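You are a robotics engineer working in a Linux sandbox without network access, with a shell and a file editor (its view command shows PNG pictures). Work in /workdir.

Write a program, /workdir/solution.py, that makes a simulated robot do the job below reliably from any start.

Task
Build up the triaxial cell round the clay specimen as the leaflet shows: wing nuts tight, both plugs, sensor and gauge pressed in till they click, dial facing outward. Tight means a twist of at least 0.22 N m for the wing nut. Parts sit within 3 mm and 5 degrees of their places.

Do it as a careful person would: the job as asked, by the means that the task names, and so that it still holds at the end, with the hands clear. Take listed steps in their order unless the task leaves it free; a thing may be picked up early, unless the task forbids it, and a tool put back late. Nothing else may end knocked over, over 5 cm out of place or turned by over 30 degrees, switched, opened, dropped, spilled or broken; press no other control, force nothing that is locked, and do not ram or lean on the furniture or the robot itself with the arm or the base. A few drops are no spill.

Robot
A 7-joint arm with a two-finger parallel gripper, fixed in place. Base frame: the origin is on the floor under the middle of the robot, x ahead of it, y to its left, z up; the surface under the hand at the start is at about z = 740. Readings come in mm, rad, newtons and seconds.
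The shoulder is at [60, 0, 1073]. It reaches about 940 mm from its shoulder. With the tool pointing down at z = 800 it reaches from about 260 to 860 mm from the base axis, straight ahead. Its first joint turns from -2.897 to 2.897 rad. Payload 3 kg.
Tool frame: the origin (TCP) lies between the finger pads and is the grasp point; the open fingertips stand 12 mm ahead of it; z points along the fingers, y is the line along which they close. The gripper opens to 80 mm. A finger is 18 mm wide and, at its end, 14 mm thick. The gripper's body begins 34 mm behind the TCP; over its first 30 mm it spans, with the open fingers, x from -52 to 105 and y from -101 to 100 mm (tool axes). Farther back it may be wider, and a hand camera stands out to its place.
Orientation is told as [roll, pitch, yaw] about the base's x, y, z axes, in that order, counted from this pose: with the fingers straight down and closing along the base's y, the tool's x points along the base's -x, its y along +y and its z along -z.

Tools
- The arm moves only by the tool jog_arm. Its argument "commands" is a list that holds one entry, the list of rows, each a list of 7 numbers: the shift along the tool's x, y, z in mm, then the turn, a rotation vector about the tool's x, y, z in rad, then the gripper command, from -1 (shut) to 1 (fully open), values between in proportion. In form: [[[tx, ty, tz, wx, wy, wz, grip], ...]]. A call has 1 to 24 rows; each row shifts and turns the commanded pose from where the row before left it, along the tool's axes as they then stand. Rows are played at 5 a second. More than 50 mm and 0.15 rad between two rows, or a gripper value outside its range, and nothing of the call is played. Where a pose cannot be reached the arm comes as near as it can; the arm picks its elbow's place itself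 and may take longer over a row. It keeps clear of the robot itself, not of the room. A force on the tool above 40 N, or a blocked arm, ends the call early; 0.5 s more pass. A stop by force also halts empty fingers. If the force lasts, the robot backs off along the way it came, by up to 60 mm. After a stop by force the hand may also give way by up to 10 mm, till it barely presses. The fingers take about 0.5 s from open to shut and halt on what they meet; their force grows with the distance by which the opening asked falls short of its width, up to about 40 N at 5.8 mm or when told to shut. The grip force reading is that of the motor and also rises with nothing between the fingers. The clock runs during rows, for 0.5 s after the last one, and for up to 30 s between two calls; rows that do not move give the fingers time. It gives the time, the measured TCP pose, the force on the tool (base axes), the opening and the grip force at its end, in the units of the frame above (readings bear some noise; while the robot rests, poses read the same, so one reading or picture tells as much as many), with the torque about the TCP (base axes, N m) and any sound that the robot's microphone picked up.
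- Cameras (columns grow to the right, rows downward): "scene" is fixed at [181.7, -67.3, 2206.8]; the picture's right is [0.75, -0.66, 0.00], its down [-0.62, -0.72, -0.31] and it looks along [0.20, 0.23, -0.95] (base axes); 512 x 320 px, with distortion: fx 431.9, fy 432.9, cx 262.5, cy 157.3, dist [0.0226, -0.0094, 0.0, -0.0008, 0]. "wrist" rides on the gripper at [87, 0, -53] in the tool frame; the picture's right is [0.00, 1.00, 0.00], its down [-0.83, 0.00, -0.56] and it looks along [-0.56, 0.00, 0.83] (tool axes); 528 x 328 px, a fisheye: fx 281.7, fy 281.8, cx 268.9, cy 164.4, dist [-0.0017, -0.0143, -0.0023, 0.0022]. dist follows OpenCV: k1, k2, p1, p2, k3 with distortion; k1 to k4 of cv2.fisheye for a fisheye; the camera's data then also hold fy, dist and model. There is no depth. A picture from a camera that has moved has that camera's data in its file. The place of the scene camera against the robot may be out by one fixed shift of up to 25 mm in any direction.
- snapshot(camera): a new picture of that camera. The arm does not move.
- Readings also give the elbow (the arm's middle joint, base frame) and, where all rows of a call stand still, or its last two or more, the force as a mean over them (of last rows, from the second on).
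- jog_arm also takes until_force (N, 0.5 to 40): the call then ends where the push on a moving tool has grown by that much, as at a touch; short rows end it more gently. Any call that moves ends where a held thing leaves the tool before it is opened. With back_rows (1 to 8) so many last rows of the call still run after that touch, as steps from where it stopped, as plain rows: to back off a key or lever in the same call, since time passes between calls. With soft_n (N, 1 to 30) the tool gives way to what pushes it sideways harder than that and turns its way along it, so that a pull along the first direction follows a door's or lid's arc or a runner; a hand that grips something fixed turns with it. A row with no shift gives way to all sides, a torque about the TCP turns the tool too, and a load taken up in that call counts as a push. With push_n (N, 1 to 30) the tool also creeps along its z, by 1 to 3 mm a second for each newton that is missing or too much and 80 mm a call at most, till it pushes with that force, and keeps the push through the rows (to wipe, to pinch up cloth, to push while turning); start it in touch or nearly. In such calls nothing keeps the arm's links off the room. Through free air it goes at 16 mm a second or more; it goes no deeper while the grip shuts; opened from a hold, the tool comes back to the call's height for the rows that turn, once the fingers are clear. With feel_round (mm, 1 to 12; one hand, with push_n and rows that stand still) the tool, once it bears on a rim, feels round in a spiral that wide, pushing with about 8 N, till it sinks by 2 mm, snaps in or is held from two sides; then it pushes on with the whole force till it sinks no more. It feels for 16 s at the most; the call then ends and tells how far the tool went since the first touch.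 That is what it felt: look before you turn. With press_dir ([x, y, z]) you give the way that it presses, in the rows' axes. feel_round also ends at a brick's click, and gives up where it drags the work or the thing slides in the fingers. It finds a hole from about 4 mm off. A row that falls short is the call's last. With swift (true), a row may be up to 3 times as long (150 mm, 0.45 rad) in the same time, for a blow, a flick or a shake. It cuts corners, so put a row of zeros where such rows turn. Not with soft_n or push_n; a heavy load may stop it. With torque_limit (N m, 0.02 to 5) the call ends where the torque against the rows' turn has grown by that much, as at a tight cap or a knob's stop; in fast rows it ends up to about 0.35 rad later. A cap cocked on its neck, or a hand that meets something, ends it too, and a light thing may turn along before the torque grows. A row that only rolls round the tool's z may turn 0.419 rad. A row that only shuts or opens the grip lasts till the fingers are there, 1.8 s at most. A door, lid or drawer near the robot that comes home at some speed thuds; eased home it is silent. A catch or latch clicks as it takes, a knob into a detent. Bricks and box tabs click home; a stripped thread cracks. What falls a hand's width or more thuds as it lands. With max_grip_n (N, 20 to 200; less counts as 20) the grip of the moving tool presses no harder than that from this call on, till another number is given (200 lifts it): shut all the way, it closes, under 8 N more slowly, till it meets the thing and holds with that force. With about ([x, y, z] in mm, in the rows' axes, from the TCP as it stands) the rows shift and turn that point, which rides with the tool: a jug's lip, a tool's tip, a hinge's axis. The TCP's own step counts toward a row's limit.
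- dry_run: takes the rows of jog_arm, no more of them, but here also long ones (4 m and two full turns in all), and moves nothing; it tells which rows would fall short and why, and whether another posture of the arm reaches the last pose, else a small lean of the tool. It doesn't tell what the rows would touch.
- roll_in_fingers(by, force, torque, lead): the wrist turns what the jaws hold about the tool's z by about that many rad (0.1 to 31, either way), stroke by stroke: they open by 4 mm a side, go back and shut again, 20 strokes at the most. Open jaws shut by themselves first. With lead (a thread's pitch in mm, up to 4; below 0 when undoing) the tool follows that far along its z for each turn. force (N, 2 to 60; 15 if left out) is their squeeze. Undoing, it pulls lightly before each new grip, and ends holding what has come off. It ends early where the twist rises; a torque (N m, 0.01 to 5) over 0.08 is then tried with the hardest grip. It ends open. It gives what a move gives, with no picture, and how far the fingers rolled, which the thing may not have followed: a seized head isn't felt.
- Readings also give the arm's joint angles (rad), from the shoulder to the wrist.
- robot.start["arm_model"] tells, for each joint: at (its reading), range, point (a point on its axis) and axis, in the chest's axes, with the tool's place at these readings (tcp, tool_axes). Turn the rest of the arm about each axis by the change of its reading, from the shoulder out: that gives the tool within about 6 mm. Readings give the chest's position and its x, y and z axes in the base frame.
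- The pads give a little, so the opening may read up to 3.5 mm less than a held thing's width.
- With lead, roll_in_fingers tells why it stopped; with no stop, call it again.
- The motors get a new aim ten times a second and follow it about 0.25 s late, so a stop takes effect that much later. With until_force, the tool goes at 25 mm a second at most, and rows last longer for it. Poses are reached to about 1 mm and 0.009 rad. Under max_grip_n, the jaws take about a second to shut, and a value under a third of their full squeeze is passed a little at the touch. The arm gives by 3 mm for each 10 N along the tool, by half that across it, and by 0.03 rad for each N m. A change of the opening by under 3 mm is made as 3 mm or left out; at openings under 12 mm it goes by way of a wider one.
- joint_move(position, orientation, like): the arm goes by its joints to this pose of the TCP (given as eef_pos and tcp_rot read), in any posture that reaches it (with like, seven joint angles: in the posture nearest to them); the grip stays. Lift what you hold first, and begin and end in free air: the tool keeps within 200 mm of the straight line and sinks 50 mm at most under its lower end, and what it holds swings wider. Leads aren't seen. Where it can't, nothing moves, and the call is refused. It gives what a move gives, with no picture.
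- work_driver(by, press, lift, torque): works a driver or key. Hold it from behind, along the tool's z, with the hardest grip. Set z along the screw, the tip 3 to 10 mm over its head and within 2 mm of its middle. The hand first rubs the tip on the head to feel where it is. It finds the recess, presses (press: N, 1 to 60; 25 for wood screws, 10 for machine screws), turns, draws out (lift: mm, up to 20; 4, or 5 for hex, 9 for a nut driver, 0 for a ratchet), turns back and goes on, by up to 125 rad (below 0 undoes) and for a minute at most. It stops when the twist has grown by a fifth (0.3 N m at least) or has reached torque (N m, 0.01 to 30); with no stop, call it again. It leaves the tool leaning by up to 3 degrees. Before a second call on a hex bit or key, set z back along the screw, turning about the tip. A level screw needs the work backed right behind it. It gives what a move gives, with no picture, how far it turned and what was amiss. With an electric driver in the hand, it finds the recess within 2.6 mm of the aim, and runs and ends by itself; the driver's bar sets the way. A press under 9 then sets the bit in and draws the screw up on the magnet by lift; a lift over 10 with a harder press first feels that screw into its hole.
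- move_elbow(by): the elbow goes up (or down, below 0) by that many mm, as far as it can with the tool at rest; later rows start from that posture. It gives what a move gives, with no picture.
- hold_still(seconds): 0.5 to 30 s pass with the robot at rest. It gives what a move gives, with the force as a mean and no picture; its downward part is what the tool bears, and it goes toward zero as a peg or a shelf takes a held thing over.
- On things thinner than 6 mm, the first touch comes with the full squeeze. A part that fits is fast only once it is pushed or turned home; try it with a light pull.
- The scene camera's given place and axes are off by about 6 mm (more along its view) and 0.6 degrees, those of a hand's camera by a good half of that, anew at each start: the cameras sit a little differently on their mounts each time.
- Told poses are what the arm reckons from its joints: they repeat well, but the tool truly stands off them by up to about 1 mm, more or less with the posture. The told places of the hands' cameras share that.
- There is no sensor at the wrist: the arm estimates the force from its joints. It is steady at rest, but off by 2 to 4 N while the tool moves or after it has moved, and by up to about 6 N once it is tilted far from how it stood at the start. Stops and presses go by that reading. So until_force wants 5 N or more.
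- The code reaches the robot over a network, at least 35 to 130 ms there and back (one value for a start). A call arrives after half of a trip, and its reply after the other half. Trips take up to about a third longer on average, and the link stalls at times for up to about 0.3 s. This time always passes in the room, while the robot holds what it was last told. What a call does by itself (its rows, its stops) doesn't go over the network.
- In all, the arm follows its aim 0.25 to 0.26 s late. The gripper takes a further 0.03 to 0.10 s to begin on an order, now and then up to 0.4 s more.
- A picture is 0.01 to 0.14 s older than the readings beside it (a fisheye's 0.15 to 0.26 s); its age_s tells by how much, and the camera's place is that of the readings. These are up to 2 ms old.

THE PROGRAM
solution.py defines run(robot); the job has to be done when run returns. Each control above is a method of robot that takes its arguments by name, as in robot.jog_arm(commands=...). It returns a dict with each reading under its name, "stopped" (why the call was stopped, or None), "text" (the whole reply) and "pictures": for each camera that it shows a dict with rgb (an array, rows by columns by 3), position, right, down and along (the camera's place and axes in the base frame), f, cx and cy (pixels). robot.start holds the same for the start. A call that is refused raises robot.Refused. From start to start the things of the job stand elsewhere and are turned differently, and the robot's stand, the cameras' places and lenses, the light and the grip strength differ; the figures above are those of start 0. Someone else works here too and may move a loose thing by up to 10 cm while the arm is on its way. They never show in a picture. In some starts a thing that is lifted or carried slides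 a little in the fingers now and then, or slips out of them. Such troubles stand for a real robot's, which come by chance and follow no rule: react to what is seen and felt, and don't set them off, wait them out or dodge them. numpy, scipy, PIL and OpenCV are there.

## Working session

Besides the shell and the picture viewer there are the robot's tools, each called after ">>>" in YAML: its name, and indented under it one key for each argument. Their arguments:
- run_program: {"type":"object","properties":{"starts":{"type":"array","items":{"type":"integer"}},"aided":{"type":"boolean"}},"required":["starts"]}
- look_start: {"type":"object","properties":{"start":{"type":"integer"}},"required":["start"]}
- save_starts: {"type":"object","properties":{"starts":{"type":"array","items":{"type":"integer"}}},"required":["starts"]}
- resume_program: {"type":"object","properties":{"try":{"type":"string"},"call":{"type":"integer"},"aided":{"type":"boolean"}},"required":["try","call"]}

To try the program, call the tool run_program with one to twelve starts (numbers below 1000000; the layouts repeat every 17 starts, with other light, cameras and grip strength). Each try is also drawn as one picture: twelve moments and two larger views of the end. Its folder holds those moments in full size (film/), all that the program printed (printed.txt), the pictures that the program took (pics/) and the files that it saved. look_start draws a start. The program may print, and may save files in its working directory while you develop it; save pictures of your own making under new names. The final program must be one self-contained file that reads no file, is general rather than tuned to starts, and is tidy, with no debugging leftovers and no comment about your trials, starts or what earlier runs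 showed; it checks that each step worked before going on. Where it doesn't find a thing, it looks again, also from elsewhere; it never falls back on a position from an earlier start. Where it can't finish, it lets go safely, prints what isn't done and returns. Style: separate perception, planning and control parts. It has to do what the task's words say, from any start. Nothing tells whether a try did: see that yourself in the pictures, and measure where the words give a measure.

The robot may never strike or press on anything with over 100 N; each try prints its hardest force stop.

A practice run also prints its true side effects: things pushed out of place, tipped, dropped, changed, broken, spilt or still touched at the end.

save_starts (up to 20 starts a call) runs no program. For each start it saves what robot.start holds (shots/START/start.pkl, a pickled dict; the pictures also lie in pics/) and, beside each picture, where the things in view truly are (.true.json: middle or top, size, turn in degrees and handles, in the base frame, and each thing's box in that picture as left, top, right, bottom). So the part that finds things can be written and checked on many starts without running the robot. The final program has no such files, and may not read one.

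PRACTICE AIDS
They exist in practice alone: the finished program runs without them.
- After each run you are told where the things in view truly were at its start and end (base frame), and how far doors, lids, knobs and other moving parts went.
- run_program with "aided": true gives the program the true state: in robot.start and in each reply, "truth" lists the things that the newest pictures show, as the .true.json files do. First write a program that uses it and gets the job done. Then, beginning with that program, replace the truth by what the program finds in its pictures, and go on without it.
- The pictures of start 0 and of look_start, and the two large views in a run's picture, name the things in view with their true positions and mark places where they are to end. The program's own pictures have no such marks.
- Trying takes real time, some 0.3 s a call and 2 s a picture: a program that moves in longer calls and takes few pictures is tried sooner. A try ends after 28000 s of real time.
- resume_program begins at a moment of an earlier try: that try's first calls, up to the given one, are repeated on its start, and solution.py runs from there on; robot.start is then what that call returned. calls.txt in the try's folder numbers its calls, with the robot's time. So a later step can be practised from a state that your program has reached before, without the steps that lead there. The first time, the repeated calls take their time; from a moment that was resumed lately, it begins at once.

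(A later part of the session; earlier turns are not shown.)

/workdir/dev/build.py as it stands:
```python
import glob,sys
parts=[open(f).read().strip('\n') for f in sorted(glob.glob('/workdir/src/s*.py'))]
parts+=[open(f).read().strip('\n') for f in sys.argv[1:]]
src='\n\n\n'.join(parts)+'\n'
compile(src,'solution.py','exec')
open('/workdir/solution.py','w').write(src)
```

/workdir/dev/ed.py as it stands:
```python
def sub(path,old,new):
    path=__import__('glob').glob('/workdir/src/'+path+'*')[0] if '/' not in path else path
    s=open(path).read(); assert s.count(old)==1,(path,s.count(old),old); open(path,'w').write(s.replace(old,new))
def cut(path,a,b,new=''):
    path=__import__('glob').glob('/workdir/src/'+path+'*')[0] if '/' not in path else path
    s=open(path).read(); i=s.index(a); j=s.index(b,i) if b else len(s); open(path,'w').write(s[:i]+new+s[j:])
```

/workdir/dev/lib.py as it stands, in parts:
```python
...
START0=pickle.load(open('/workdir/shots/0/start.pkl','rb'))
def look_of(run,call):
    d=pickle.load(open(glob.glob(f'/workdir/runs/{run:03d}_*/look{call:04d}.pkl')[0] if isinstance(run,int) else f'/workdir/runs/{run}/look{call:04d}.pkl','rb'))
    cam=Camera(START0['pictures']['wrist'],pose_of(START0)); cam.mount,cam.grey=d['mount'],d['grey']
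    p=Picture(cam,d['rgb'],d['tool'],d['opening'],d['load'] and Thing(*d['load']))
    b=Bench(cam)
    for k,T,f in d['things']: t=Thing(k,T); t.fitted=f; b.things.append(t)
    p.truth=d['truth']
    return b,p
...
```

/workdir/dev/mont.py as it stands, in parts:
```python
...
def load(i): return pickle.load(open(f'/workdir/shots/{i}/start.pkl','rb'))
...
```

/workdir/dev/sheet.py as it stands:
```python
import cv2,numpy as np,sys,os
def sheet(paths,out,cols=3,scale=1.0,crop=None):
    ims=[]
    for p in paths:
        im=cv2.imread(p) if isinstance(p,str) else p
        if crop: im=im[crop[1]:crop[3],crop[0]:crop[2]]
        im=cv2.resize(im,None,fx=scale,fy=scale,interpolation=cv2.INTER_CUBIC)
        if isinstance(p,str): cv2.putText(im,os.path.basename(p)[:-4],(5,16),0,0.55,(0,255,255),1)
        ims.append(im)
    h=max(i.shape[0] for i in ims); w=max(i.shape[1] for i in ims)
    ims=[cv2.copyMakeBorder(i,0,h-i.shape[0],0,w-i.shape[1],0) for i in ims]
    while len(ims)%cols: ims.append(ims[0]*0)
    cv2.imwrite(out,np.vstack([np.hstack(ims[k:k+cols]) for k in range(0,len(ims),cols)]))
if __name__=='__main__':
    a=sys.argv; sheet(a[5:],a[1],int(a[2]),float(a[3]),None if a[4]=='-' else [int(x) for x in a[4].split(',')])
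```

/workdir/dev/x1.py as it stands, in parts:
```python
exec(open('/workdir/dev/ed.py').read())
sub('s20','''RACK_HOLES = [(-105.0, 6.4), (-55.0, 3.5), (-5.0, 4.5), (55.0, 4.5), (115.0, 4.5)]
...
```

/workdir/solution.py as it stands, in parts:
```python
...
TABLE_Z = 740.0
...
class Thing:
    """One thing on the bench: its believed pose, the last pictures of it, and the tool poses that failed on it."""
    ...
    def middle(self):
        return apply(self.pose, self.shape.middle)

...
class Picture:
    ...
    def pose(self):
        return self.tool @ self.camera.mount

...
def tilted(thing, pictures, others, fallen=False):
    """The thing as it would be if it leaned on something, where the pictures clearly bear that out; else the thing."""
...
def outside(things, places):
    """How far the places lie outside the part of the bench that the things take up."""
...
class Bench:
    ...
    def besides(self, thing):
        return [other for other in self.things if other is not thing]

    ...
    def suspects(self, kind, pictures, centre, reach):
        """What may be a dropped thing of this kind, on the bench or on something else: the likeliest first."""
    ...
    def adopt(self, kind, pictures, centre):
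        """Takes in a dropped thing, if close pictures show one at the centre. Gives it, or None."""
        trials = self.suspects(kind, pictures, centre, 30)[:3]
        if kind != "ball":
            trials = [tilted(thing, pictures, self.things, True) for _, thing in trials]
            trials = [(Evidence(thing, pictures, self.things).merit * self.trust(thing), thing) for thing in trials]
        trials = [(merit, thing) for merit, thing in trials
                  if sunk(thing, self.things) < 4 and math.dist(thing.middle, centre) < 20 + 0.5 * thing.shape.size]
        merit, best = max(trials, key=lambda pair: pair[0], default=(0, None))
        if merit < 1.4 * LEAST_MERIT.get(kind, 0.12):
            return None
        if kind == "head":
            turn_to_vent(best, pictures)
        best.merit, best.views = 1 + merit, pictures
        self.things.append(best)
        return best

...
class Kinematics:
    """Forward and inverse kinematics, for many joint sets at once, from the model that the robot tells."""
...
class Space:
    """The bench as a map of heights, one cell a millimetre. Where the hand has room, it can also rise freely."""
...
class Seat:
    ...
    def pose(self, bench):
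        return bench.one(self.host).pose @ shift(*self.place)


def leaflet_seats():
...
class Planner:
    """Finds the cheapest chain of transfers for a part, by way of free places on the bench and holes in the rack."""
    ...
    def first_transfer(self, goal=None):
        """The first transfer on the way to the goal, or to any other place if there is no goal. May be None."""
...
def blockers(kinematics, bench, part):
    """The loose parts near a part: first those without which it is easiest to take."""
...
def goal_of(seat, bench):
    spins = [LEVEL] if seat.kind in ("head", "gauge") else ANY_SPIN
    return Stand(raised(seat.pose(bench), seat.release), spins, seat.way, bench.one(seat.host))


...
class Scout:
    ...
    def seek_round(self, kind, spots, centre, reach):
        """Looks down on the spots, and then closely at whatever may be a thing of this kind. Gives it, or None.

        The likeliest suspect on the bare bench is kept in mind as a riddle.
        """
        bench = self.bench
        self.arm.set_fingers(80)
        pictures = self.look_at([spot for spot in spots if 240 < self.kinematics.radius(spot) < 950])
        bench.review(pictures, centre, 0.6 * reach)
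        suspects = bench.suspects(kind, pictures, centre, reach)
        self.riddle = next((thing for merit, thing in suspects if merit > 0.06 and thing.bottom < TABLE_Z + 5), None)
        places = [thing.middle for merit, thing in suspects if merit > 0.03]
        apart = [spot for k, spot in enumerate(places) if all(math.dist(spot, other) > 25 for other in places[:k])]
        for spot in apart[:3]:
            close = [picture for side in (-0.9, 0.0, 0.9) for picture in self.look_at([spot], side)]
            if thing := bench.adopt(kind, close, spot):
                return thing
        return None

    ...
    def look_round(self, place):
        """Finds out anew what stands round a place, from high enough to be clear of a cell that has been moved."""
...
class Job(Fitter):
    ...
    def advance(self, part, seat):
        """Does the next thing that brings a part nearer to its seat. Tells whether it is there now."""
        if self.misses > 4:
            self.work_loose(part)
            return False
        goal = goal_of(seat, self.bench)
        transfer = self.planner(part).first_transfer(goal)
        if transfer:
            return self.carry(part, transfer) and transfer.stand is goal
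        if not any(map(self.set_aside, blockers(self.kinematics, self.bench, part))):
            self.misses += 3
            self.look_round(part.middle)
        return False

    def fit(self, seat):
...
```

View /workdir/dev/out.png

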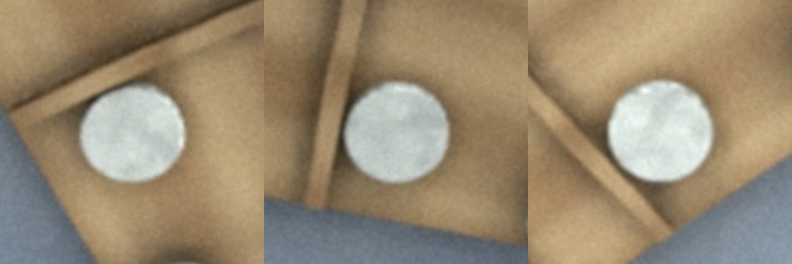

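```bash
cd /workdir && cat > /tmp/e.py <<'E'
exec(open('/workdir/dev/ed.py').read())
sub('s36','''        """Takes in a dropped thing, if close pictures show one at the centre. Gives it, or None."""
        trials = self.suspects(kind, pictures, centre, 30)[:3]
        if kind != "ball":
            trials = [tilted(thing, pictures, self.things, True) for _, thing in trials]
''','''        """Takes in a dropped thing, if close pictures show one at the centre. Gives it, or None.

        It counts as leaning only where that shows clearly better than any plain way to lie.
        """
        trials = self.suspects(kind, pictures, centre, 30)[:3]
        plain = [thing for _, thing in trials]
        if kind != "ball":
            trials = [tilted(thing, pictures, self.things, True) for thing in plain]
''')
sub('s36','''        merit, best = max(trials, key=lambda pair: pair[0], default=(0, None))
        if merit < 1.4''','''        merit, best = max(trials, key=lambda pair: pair[0] * (1.15 if pair[1] in plain else 1.0), default=(0, None))
        if merit < 1.4''')
sub('s66','''        if not any(map(self.set_aside, blockers(self.kinematics, self.bench, part))):
            self.misses += 3
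            self.look_round(part.middle)
        return False
''','''        misses = self.misses + 2
        if not any(map(self.set_aside, blockers(self.kinematics, self.bench, part))):
            misses += 1
            self.look_round(part.middle)
        self.misses = misses
        return False
''')
sub('s62','''        The likeliest suspect on the bare bench is kept in mind as a riddle.''','''        The likeliest suspect on the bare bench, near where the parts lay, is kept in mind as a riddle.''')
sub('s62','''        self.riddle = next((thing for merit, thing in suspects if merit > 0.06 and thing.bottom < TABLE_Z + 5), None)
''','''        self.riddle = next((thing for merit, thing in suspects if merit > 0.06 and thing.bottom < TABLE_Z + 5
                            and outside(bench.footprint, thing.middle[None])[0] < 100), None)
''')
E
python3 /tmp/e.py && grep -n "def outside" -A8 src/*.py | cut -d- -f3- && cat > dev/t61.py <<'E'
exec(open('/workdir/dev/lib.py').read())
def case(run,call,kind,spot):
    L=sorted(int(f[-8:-4]) for f in glob.glob(f'/workdir/runs/{run}/look*.pkl'))
    P=[look_of(run,c) for c in [c for c in L if c<=call][-3:]]
    b=P[-1][0]; pics=[p for _,p in P]
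    d=pickle.load(open(sorted(glob.glob(f'/workdir/runs/{run}/cp*.pkl'))[0],'rb'))
    kin=Kinematics(START0); vars(kin).update(d['kin']); b.footprint=[Thing(*x) for x in d['foot']]
    t=b.adopt(kind,pics,np.array(spot))
    print(run,kind,t.middle,t.pose[2,:3],round(t.merit,2),'outside',outside(b.footprint,t.middle[None])[0].round())
    if kind=='disc':
        tr=Planner(Space(kin,b.besides(t)),b,t).first_transfer(goal_of(leaflet_seats()[1],b)); print('  transfer',tr and (round(tr.cost),tr.stand.host.kind))
    return b
case('053_start173',218,'disc',[265.1,564.3,751.1])
case('053_start182',1154,'nut',[602.1,104.3,748.2])
case('053_start182',1343,'nut',[710,32.4,749.5])
b=case('053_start182',1543,'nut',[288,-340.7,749.5])
print('phantom',outside(b.footprint,np.array([590.2,565.1,758.9])[None])[0])
E
python3 dev/t61.py && python3 dev/build.py && diff final_051.py solution.py; python3 -c "
s=open('solution.py').read(); print(len(s.splitlines()), max(map(len,s.splitlines()))); exec(s)"; rm -f runs/053*/look*.pkl
```

```text
src/s34_search.py:143:def outside(things, places):
    """How far the places lie outside the part of the bench that the things take up."""
    if len(things) < 4:
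        return np.zeros(places.shape[:-1])
    points = np.vstack([apply(thing.pose, thing.shape.skin) for thing in things])
    sides = ConvexHull(points[points[:, 2] < TABLE_Z + 25, :2]).equations
    return functools.reduce(np.maximum, (places[..., :2] @ side[:2] + side[2] for side in sides))


053_start173 disc [264.96 564.14 751.1 ] [-0. -0.  1.] 1.86 outside -112.0
  transfer (12, 'base')
053_start182 nut [602.   104.27 748.2 ] [-0.    0.87 -0.5 ] 1.62 outside -113.0
053_start182 nut [710.11  31.91 749.42] [-0.33  0.94  0.02] 1.45 outside -44.0
053_start182 nut [ 288.69 -342.29  749.35] [-0.27  0.94 -0.2 ] 1.22 outside -31.0
phantom 286.061580178328
1322c1322,1325
<         """Takes in a dropped thing, if close pictures show one at the centre. Gives it, or None."""
---
>         """Takes in a dropped thing, if close pictures show one at the centre. Gives it, or None.
> 
>         It counts as leaning only where that shows clearly better than any plain way to lie.
>         """
1323a1327
>         plain = [thing for _, thing in trials]
1325c1329
<             trials = [tilted(thing, pictures, self.things, True) for _, thing in trials]
---
>             trials = [tilted(thing, pictures, self.things, True) for thing in plain]
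1329c1333
<         merit, best = max(trials, key=lambda pair: pair[0], default=(0, None))
---
>         merit, best = max(trials, key=lambda pair: pair[0] * (1.15 if pair[1] in plain else 1.0), default=(0, None))
2464c2468
<         The likeliest suspect on the bare bench is kept in mind as a riddle.
---
>         The likeliest suspect on the bare bench, near where the parts lay, is kept in mind as a riddle.
2471c2475,2476
<         self.riddle = next((thing for merit, thing in suspects if merit > 0.06 and thing.bottom < TABLE_Z + 5), None)
---
>         self.riddle = next((thing for merit, thing in suspects if merit > 0.06 and thing.bottom < TABLE_Z + 5
>                             and outside(bench.footprint, thing.middle[None])[0] < 100), None)
2908a2914
>         misses = self.misses + 2
2910c2916
<             self.misses += 3
---
>             misses += 1
2911a2918
>         self.misses = misses
3062 120
```

>>> run_program:
  starts: [184,185,186,187,198]
  aided: false

```text
start 184: the program ran to its end; ended at 5565 s after 2903 calls; force stops 0; side effects: none; picture: runs/054_start184/film.png
truly, at the start (base frame, mm): cell base middle [592.0, 213.0, 837.0], turned -37.0 degrees; red sealing ring middle [320.0, 302.0, 759.0], turned -45.0 degrees; porous disc middle [203.0, 368.0, 760.0], turned -45.0 degrees; clay specimen middle [890.0, 172.0, 778.0], turned -136.0 degrees; porous disc middle [254.0, 419.0, 760.0], turned -45.0 degrees; brass loading cap middle [520.0, 49.0, 750.0], turned -96.0 degrees; steel ball middle [556.0, -28.0, 747.0], turned -38.0 degrees; clear cell wall middle [488.0, 400.0, 812.0], turned 73.0 degrees; blue cell head middle [311.0, 584.0, 763.0], turned 93.0 degrees; loading ram middle [771.0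, 167.0, 778.0], turned 156.0 degrees; wing nut middle [440.0, 102.0, 749.0], turned -37.0 degrees; wing nut middle [685.0, -84.0, 749.0], turned 130.0 degrees; wing nut middle [847.0, -140.0, 749.0], turned 54.0 degrees; wing nut middle [733.0, -152.0, 749.0], turned 121.0 degrees; yellow vent plug middle [609.0, 33.0, 748.0], turned -137.0 degrees; blue pressure sensor middle [929.0, 4.0, 751.0], turned -30.0 degrees
truly, at the end (base frame, mm): cell base middle [592.0, 213.0, 837.0], turned -37.0 degrees; blue cell head middle [607.0, 234.0, 929.0], turned -38.0 degrees; loading ram middle [607.0, 234.0, 947.0], turned 160.0 degrees; wing nut middle [682.0, 243.0, 936.0], turned -147.0 degrees; wing nut middle [597.0, 308.0, 936.0], turned -113.0 degrees; blue pressure sensor middle [936.0, 16.0, 751.0], turned 61.0 degrees; pressure gauge middle [961.0, -30.0, 751.0], turned -109.0 degrees; red blanking plug middle [581.0, 108.0, 785.0], turned -48.0 degrees; drilled parts block middle [788.0, 46.0, 752.0], turned -45.0 degrees; ball holder middle [705.0, 5.0, 748.0], turned -45.0 degrees; leaflet middle [1015.0, 280.0, 873.0], turned -41.0 degrees
Stopped: the gauge could not be fitted. Not done: gauge, sensor.

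start 185: the program ran to its end; ended at 2433 s after 1470 calls; force stops 0; side effects: none; picture: runs/054_start185/film.png
truly, at the start (base frame, mm): cell base middle [520.0, 436.0, 837.0], turned 153.0 degrees; red sealing ring middle [212.0, 493.0, 759.0], turned -51.0 degrees; porous disc middle [102.0, 572.0, 760.0], turned -51.0 degrees; clay specimen middle [766.0, -96.0, 778.0], turned 176.0 degrees; porous disc middle [159.0, 617.0, 760.0], turned -51.0 degrees; brass loading cap middle [297.0, 303.0, 750.0], turned -125.0 degrees; steel ball middle [667.0, -120.0, 747.0], turned -93.0 degrees; clear cell wall middle [365.0, 577.0, 812.0], turned -39.0 degrees; blue cell head middle [234.0, 711.0, 763.0], turned 41.0 degrees; loading ram middle [864.0, 70.0, 778.0], turned 35.0 degrees; wing nut middle [430.0, 257.0, 749.0], turned -25.0 degrees; wing nut middle [695.0, 248.0, 749.0], turned -16.0 degrees; wing nut middle [652.0, -37.0, 749.0], turned -175.0 degrees; wing nut middle [547.0, 64.0, 749.0], turned -57.0 degrees; yellow vent plug middle [689.0, 193.0, 748.0], turned -79.0 degrees; blue pressure sensor middle [757.0, -2.0, 751.0], turned 50.0 degrees
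truly, at the end (base frame, mm): cell base middle [520.0, 436.0, 837.0], turned 152.0 degrees; red sealing ring middle [509.0, 413.0, 764.0], turned -139.0 degrees; porous disc middle [507.0, 413.0, 793.0], turned -139.0 degrees; clay specimen middle [509.0, 413.0, 835.0], turned 166.0 degrees; clear cell wall middle [507.0, 413.0, 839.0], turned -52.0 degrees; blue cell head middle [508.0, 413.0, 929.0], turned 152.0 degrees; loading ram middle [507.0, 413.0, 947.0], turned -97.0 degrees; wing nut middle [530.0, 341.0, 936.0], turned -24.0 degrees; wing nut middle [579.0, 435.0, 936.0], turned 33.0 degrees; wing nut middle [436.0, 390.0, 936.0], turned -67.0 degrees; wing nut middle [486.0, 484.0, 936.0], turned -21.0 degrees; yellow vent plug middle [525.0, 445.0, 929.0], turned -125.0 degrees; blue pressure sensor middle [610.0, 490.0, 798.0], turned -44.0 degrees; pressure gauge middle [562.0, 516.0, 806.0], turned 152.0 degrees; red blanking plug middle [513.0, 541.0, 785.0], turned 111.0 degrees; leaflet middle [869.0, 261.0, 873.0], turned -45.0 degrees

start 186: the program ran to its end; ended at 2636 s after 1525 calls; force stops 1, the hardest at 52 N; side effects: none; picture: runs/054_start186/film.png
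truly, at the start (base frame, mm): cell base middle [460.0, -106.0, 837.0], turned -90.0 degrees; red sealing ring middle [440.0, 81.0, 759.0], turned -102.0 degrees; porous disc middle [433.0, 216.0, 760.0], turned -102.0 degrees; clay specimen middle [420.0, -421.0, 778.0], turned 178.0 degrees; porous disc middle [503.0, 201.0, 760.0], turned -102.0 degrees; brass loading cap middle [670.0, -312.0, 750.0], turned 134.0 degrees; steel ball middle [614.0, -131.0, 747.0], turned 66.0 degrees; clear cell wall middle [671.0, 19.0, 812.0], turned -78.0 degrees; blue cell head middle [656.0, 381.0, 763.0], turned 154.0 degrees; loading ram middle [362.0, -382.0, 778.0], turned 145.0 degrees; wing nut middle [466.0, -251.0, 749.0], turned -97.0 degrees; wing nut middle [366.0, -503.0, 749.0], turned 165.0 degrees; wing nut middle [434.0, -570.0, 749.0], turned 146.0 degrees; wing nut middle [405.0, -251.0, 749.0], turned -56.0 degrees; yellow vent plug middle [407.0, -329.0, 748.0], turned -166.0 degrees; blue pressure sensor middle [512.0, -485.0, 751.0], turned -111.0 degrees
truly, at the end (base frame, mm): cell base middle [460.0, -105.0, 837.0], turned -90.0 degrees; red sealing ring middle [486.0, -104.0, 764.0], turned -163.0 degrees; clear cell wall middle [486.0, -106.0, 839.0], turned -81.0 degrees; blue cell head middle [487.0, -105.0, 929.0], turned -90.0 degrees; loading ram middle [487.0, -105.0, 947.0], turned -157.0 degrees; wing nut middle [433.0, -52.0, 936.0], turned -42.0 degrees; wing nut middle [539.0, -52.0, 936.0], turned 78.0 degrees; wing nut middle [433.0, -158.0, 936.0], turned -107.0 degrees; wing nut middle [539.0, -158.0, 936.0], turned 30.0 degrees; yellow vent plug middle [450.0, -105.0, 929.0], turned -108.0 degrees; blue pressure sensor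 middle [370.0, -50.0, 798.0], turned 69.0 degrees; pressure gauge middle [370.0, -105.0, 806.0], turned -90.0 degrees; red blanking plug middle [370.0, -160.0, 785.0], turned -110.0 degrees; ribbed parts board middle [452.0, 135.0, 748.0], turned -102.0 degrees; ball holder middle [452.0, -345.0, 748.0], turned -90.0 degrees

start 187: the program ran to its end; ended at 2417 s after 1478 calls; force stops 1, the hardest at 40 N; side effects: none; picture: runs/054_start187/film.png
truly, at the start (base frame, mm): cell base middle [525.0, 409.0, 837.0], turned -48.0 degrees; red sealing ring middle [258.0, 420.0, 759.0], turned -30.0 degrees; porous disc middle [128.0, 454.0, 760.0], turned -30.0 degrees; clay specimen middle [702.0, 251.0, 778.0], turned 102.0 degrees; porous disc middle [163.0, 516.0, 760.0], turned -30.0 degrees; brass loading cap middle [358.0, 318.0, 750.0], turned -173.0 degrees; steel ball middle [513.0, 168.0, 747.0], turned -83.0 degrees; clear cell wall middle [420.0, 577.0, 812.0], turned -26.0 degrees; blue cell head middle [232.0, 705.0, 763.0], turned -21.0 degrees; loading ram middle [298.0, 259.0, 778.0], turned 156.0 degrees; wing nut middle [481.0, 99.0, 749.0], turned 35.0 degrees; wing nut middle [878.0, 74.0, 749.0], turned -13.0 degrees; wing nut middle [758.0, -42.0, 749.0], turned 4.0 degrees; wing nut middle [801.0, 122.0, 749.0], turned -176.0 degrees; yellow vent plug middle [362.0, 158.0, 748.0], turned -82.0 degrees; blue pressure sensor middle [579.0, 265.0, 751.0], turned -142.0 degrees
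truly, at the end (base frame, mm): cell base middle [525.0, 408.0, 837.0], turned -48.0 degrees; red sealing ring middle [544.0, 427.0, 764.0], turned -34.0 degrees; clay specimen middle [545.0, 427.0, 835.0], turned 129.0 degrees; clear cell wall middle [544.0, 426.0, 839.0], turned -44.0 degrees; blue cell head middle [544.0, 426.0, 929.0], turned -49.0 degrees; loading ram middle [544.0, 426.0, 947.0], turned 147.0 degrees; wing nut middle [470.0, 430.0, 936.0], turned 162.0 degrees; wing nut middle [540.0, 351.0, 936.0], turned 107.0 degrees; wing nut middle [548.0, 501.0, 936.0], turned -64.0 degrees; wing nut middle [619.0, 422.0, 936.0], turned -139.0 degrees; yellow vent plug middle [517.0, 401.0, 929.0], turned -63.0 degrees; blue pressure sensor middle [421.0, 389.0, 798.0], turned 163.0 degrees; pressure gauge middle [458.0, 348.0, 806.0], turned -48.0 degrees; red blanking plug middle [495.0, 307.0, 785.0], turned -93.0 degrees; ribbed parts board middle [210.0, 447.0, 748.0], turned -30.0 degrees; ball holder middle [599.0, 111.0, 748.0], turned -45.0 degrees

start 198: the program ran to its end; ended at 2541 s after 1444 calls; force stops 0; side effects: none; picture: runs/054_start198/film.png
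truly, at the start (base frame, mm): cell base middle [490.0, -96.0, 837.0], turned -105.0 degrees; red sealing ring middle [406.0, 135.0, 759.0], turned -79.0 degrees; porous disc middle [345.0, 255.0, 760.0], turned -79.0 degrees; clay specimen middle [315.0, -107.0, 778.0], turned 101.0 degrees; porous disc middle [416.0, 269.0, 760.0], turned -79.0 degrees; brass loading cap middle [343.0, -351.0, 750.0], turned -69.0 degrees; steel ball middle [599.0, -435.0, 747.0], turned 69.0 degrees; clear cell wall middle [571.0, 111.0, 812.0], turned -36.0 degrees; blue cell head middle [639.0, 314.0, 763.0], turned -7.0 degrees; loading ram middle [418.0, -288.0, 778.0], turned -5.0 degrees; wing nut middle [550.0, -374.0, 749.0], turned -122.0 degrees; wing nut middle [605.0, -321.0, 749.0], turned -94.0 degrees; wing nut middle [340.0, -427.0, 749.0], turned 80.0 degrees; wing nut middle [595.0, -567.0, 749.0], turned -154.0 degrees; yellow vent plug middle [446.0, -478.0, 748.0], turned 81.0 degrees; blue pressure sensor middle [401.0, -567.0, 751.0], turned -109.0 degrees
truly, at the end (base frame, mm): cell base middle [490.0, -96.0, 837.0], turned -106.0 degrees; red sealing ring middle [516.0, -103.0, 764.0], turned 25.0 degrees; clear cell wall middle [515.0, -103.0, 839.0], turned 140.0 degrees; blue cell head middle [516.0, -103.0, 929.0], turned -106.0 degrees; loading ram middle [515.0, -103.0, 947.0], turned -123.0 degrees; wing nut middle [552.0, -168.0, 936.0], turned 159.0 degrees; wing nut middle [479.0, -37.0, 936.0], turned -111.0 degrees; wing nut middle [450.0, -139.0, 936.0], turned 57.0 degrees; wing nut middle [581.0, -66.0, 936.0], turned 40.0 degrees; yellow vent plug middle [480.0, -93.0, 929.0], turned -127.0 degrees; blue pressure sensor middle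 [419.0, -18.0, 798.0], turned 93.0 degrees; pressure gauge middle [404.0, -71.0, 806.0], turned -105.0 degrees; red blanking plug middle [389.0, -124.0, 785.0], turned -123.0 degrees; ribbed parts board middle [395.0, 189.0, 748.0], turned -79.0 degrees; ball holder middle [402.0, -345.0, 748.0], turned -90.0 degrees
```

```bash
cd /workdir && cp solution.py final_054.py && for d in runs/054_*; do echo "$d printed: $(cat $d/printed.txt)"; done
```

```text
runs/054_start184 printed: Stopped: the gauge could not be fitted. Not done: gauge, sensor.
runs/054_start185 printed: 
runs/054_start186 printed: 
runs/054_start187 printed: 
runs/054_start198 printed: 
```

View /workdir/runs/054_start184/film.png

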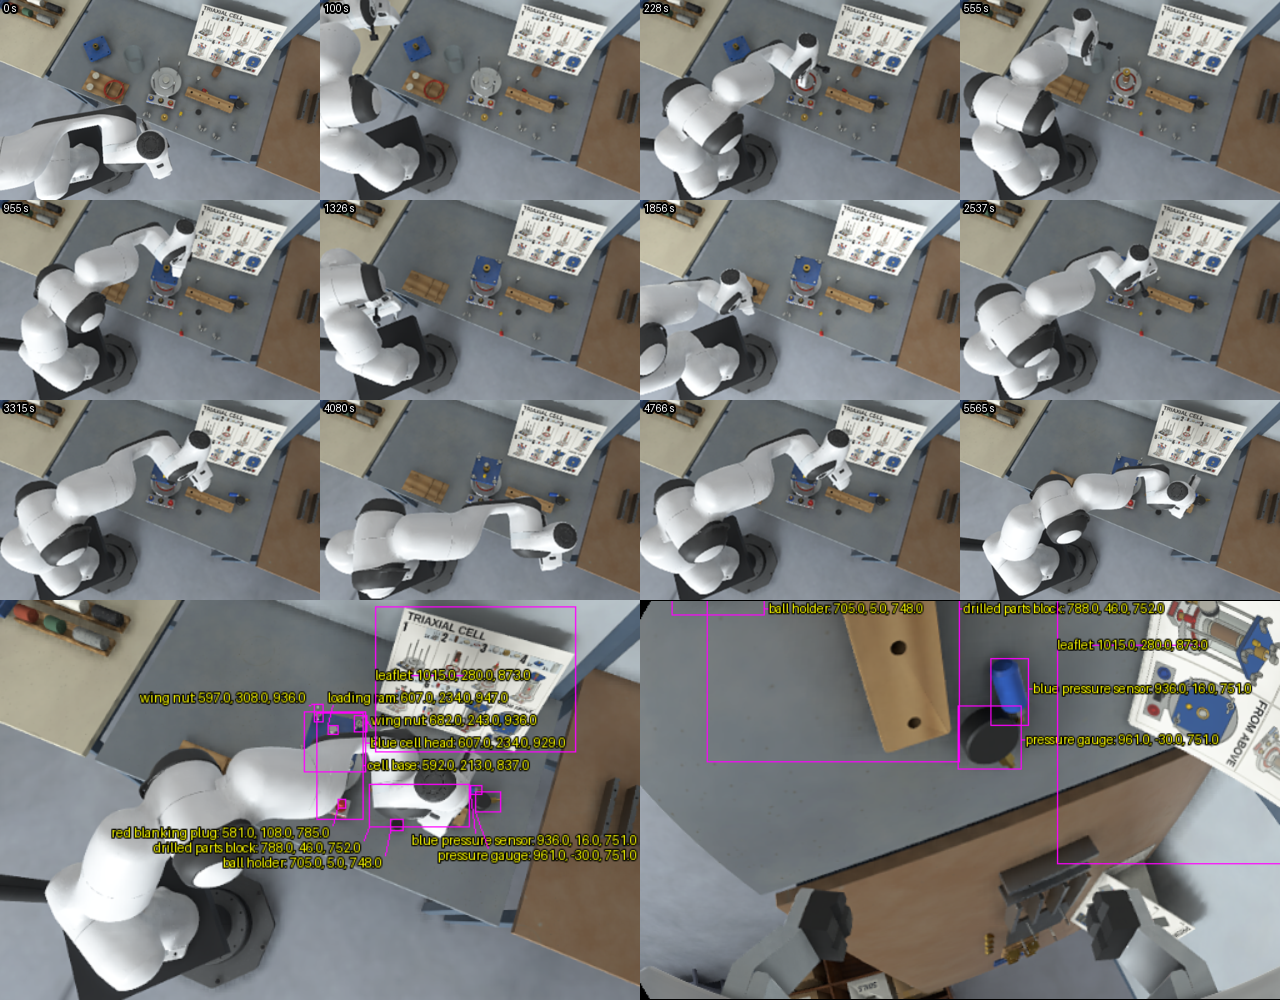

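```bash
cd /workdir && python3 - <<'E'
import cv2,numpy as np
ims=[cv2.imread(f'runs/054_start{s}/film.png')[600:] for s in (185,186,187,198)]
cv2.imwrite('dev/out.png',np.vstack(ims))
E
cmp solution.py runs/054_start185/solution.py && echo "solution.py is the file that ran"; grep -n "print(\|open(\|pickle\|truth" solution.py
```

```text
solution.py is the file that ran
3061:        print(f"Stopped: {trouble}. Not done: {', '.join(job.undone())}.")
```

View /workdir/dev/out.png

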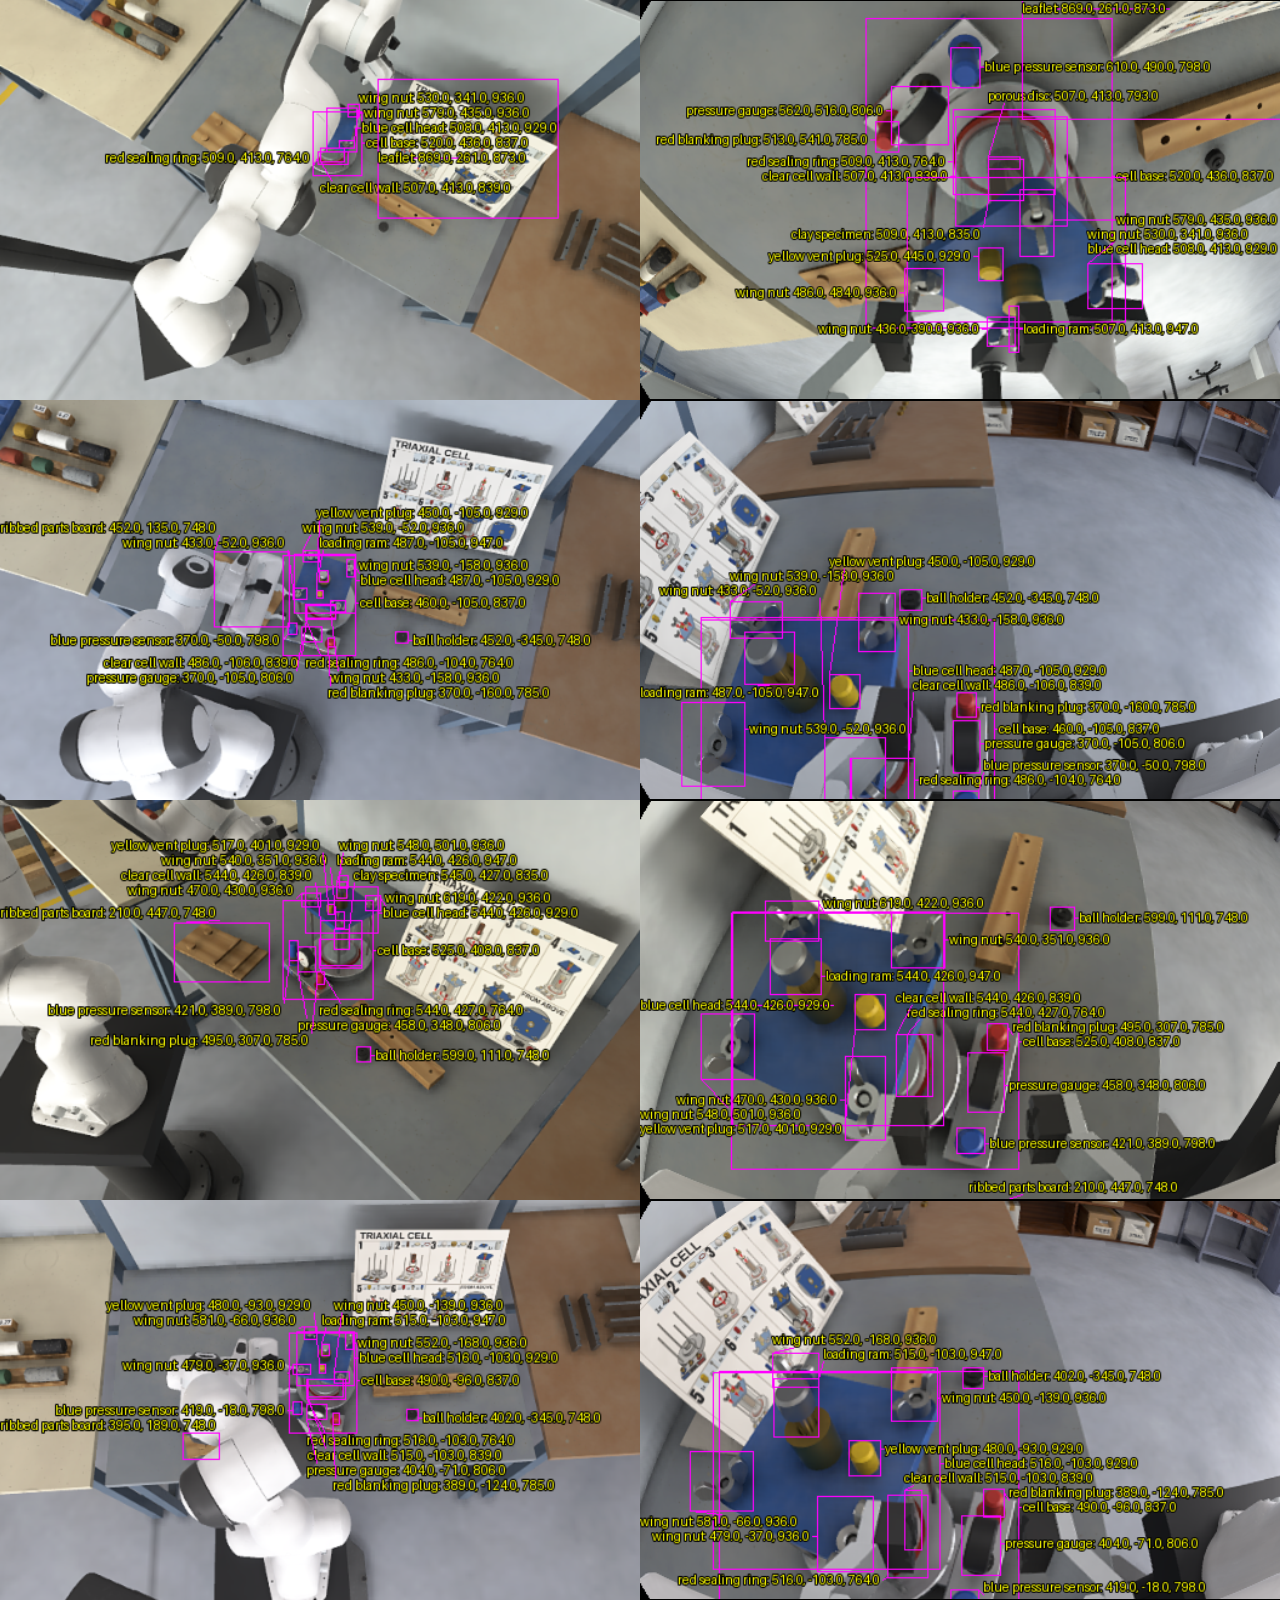

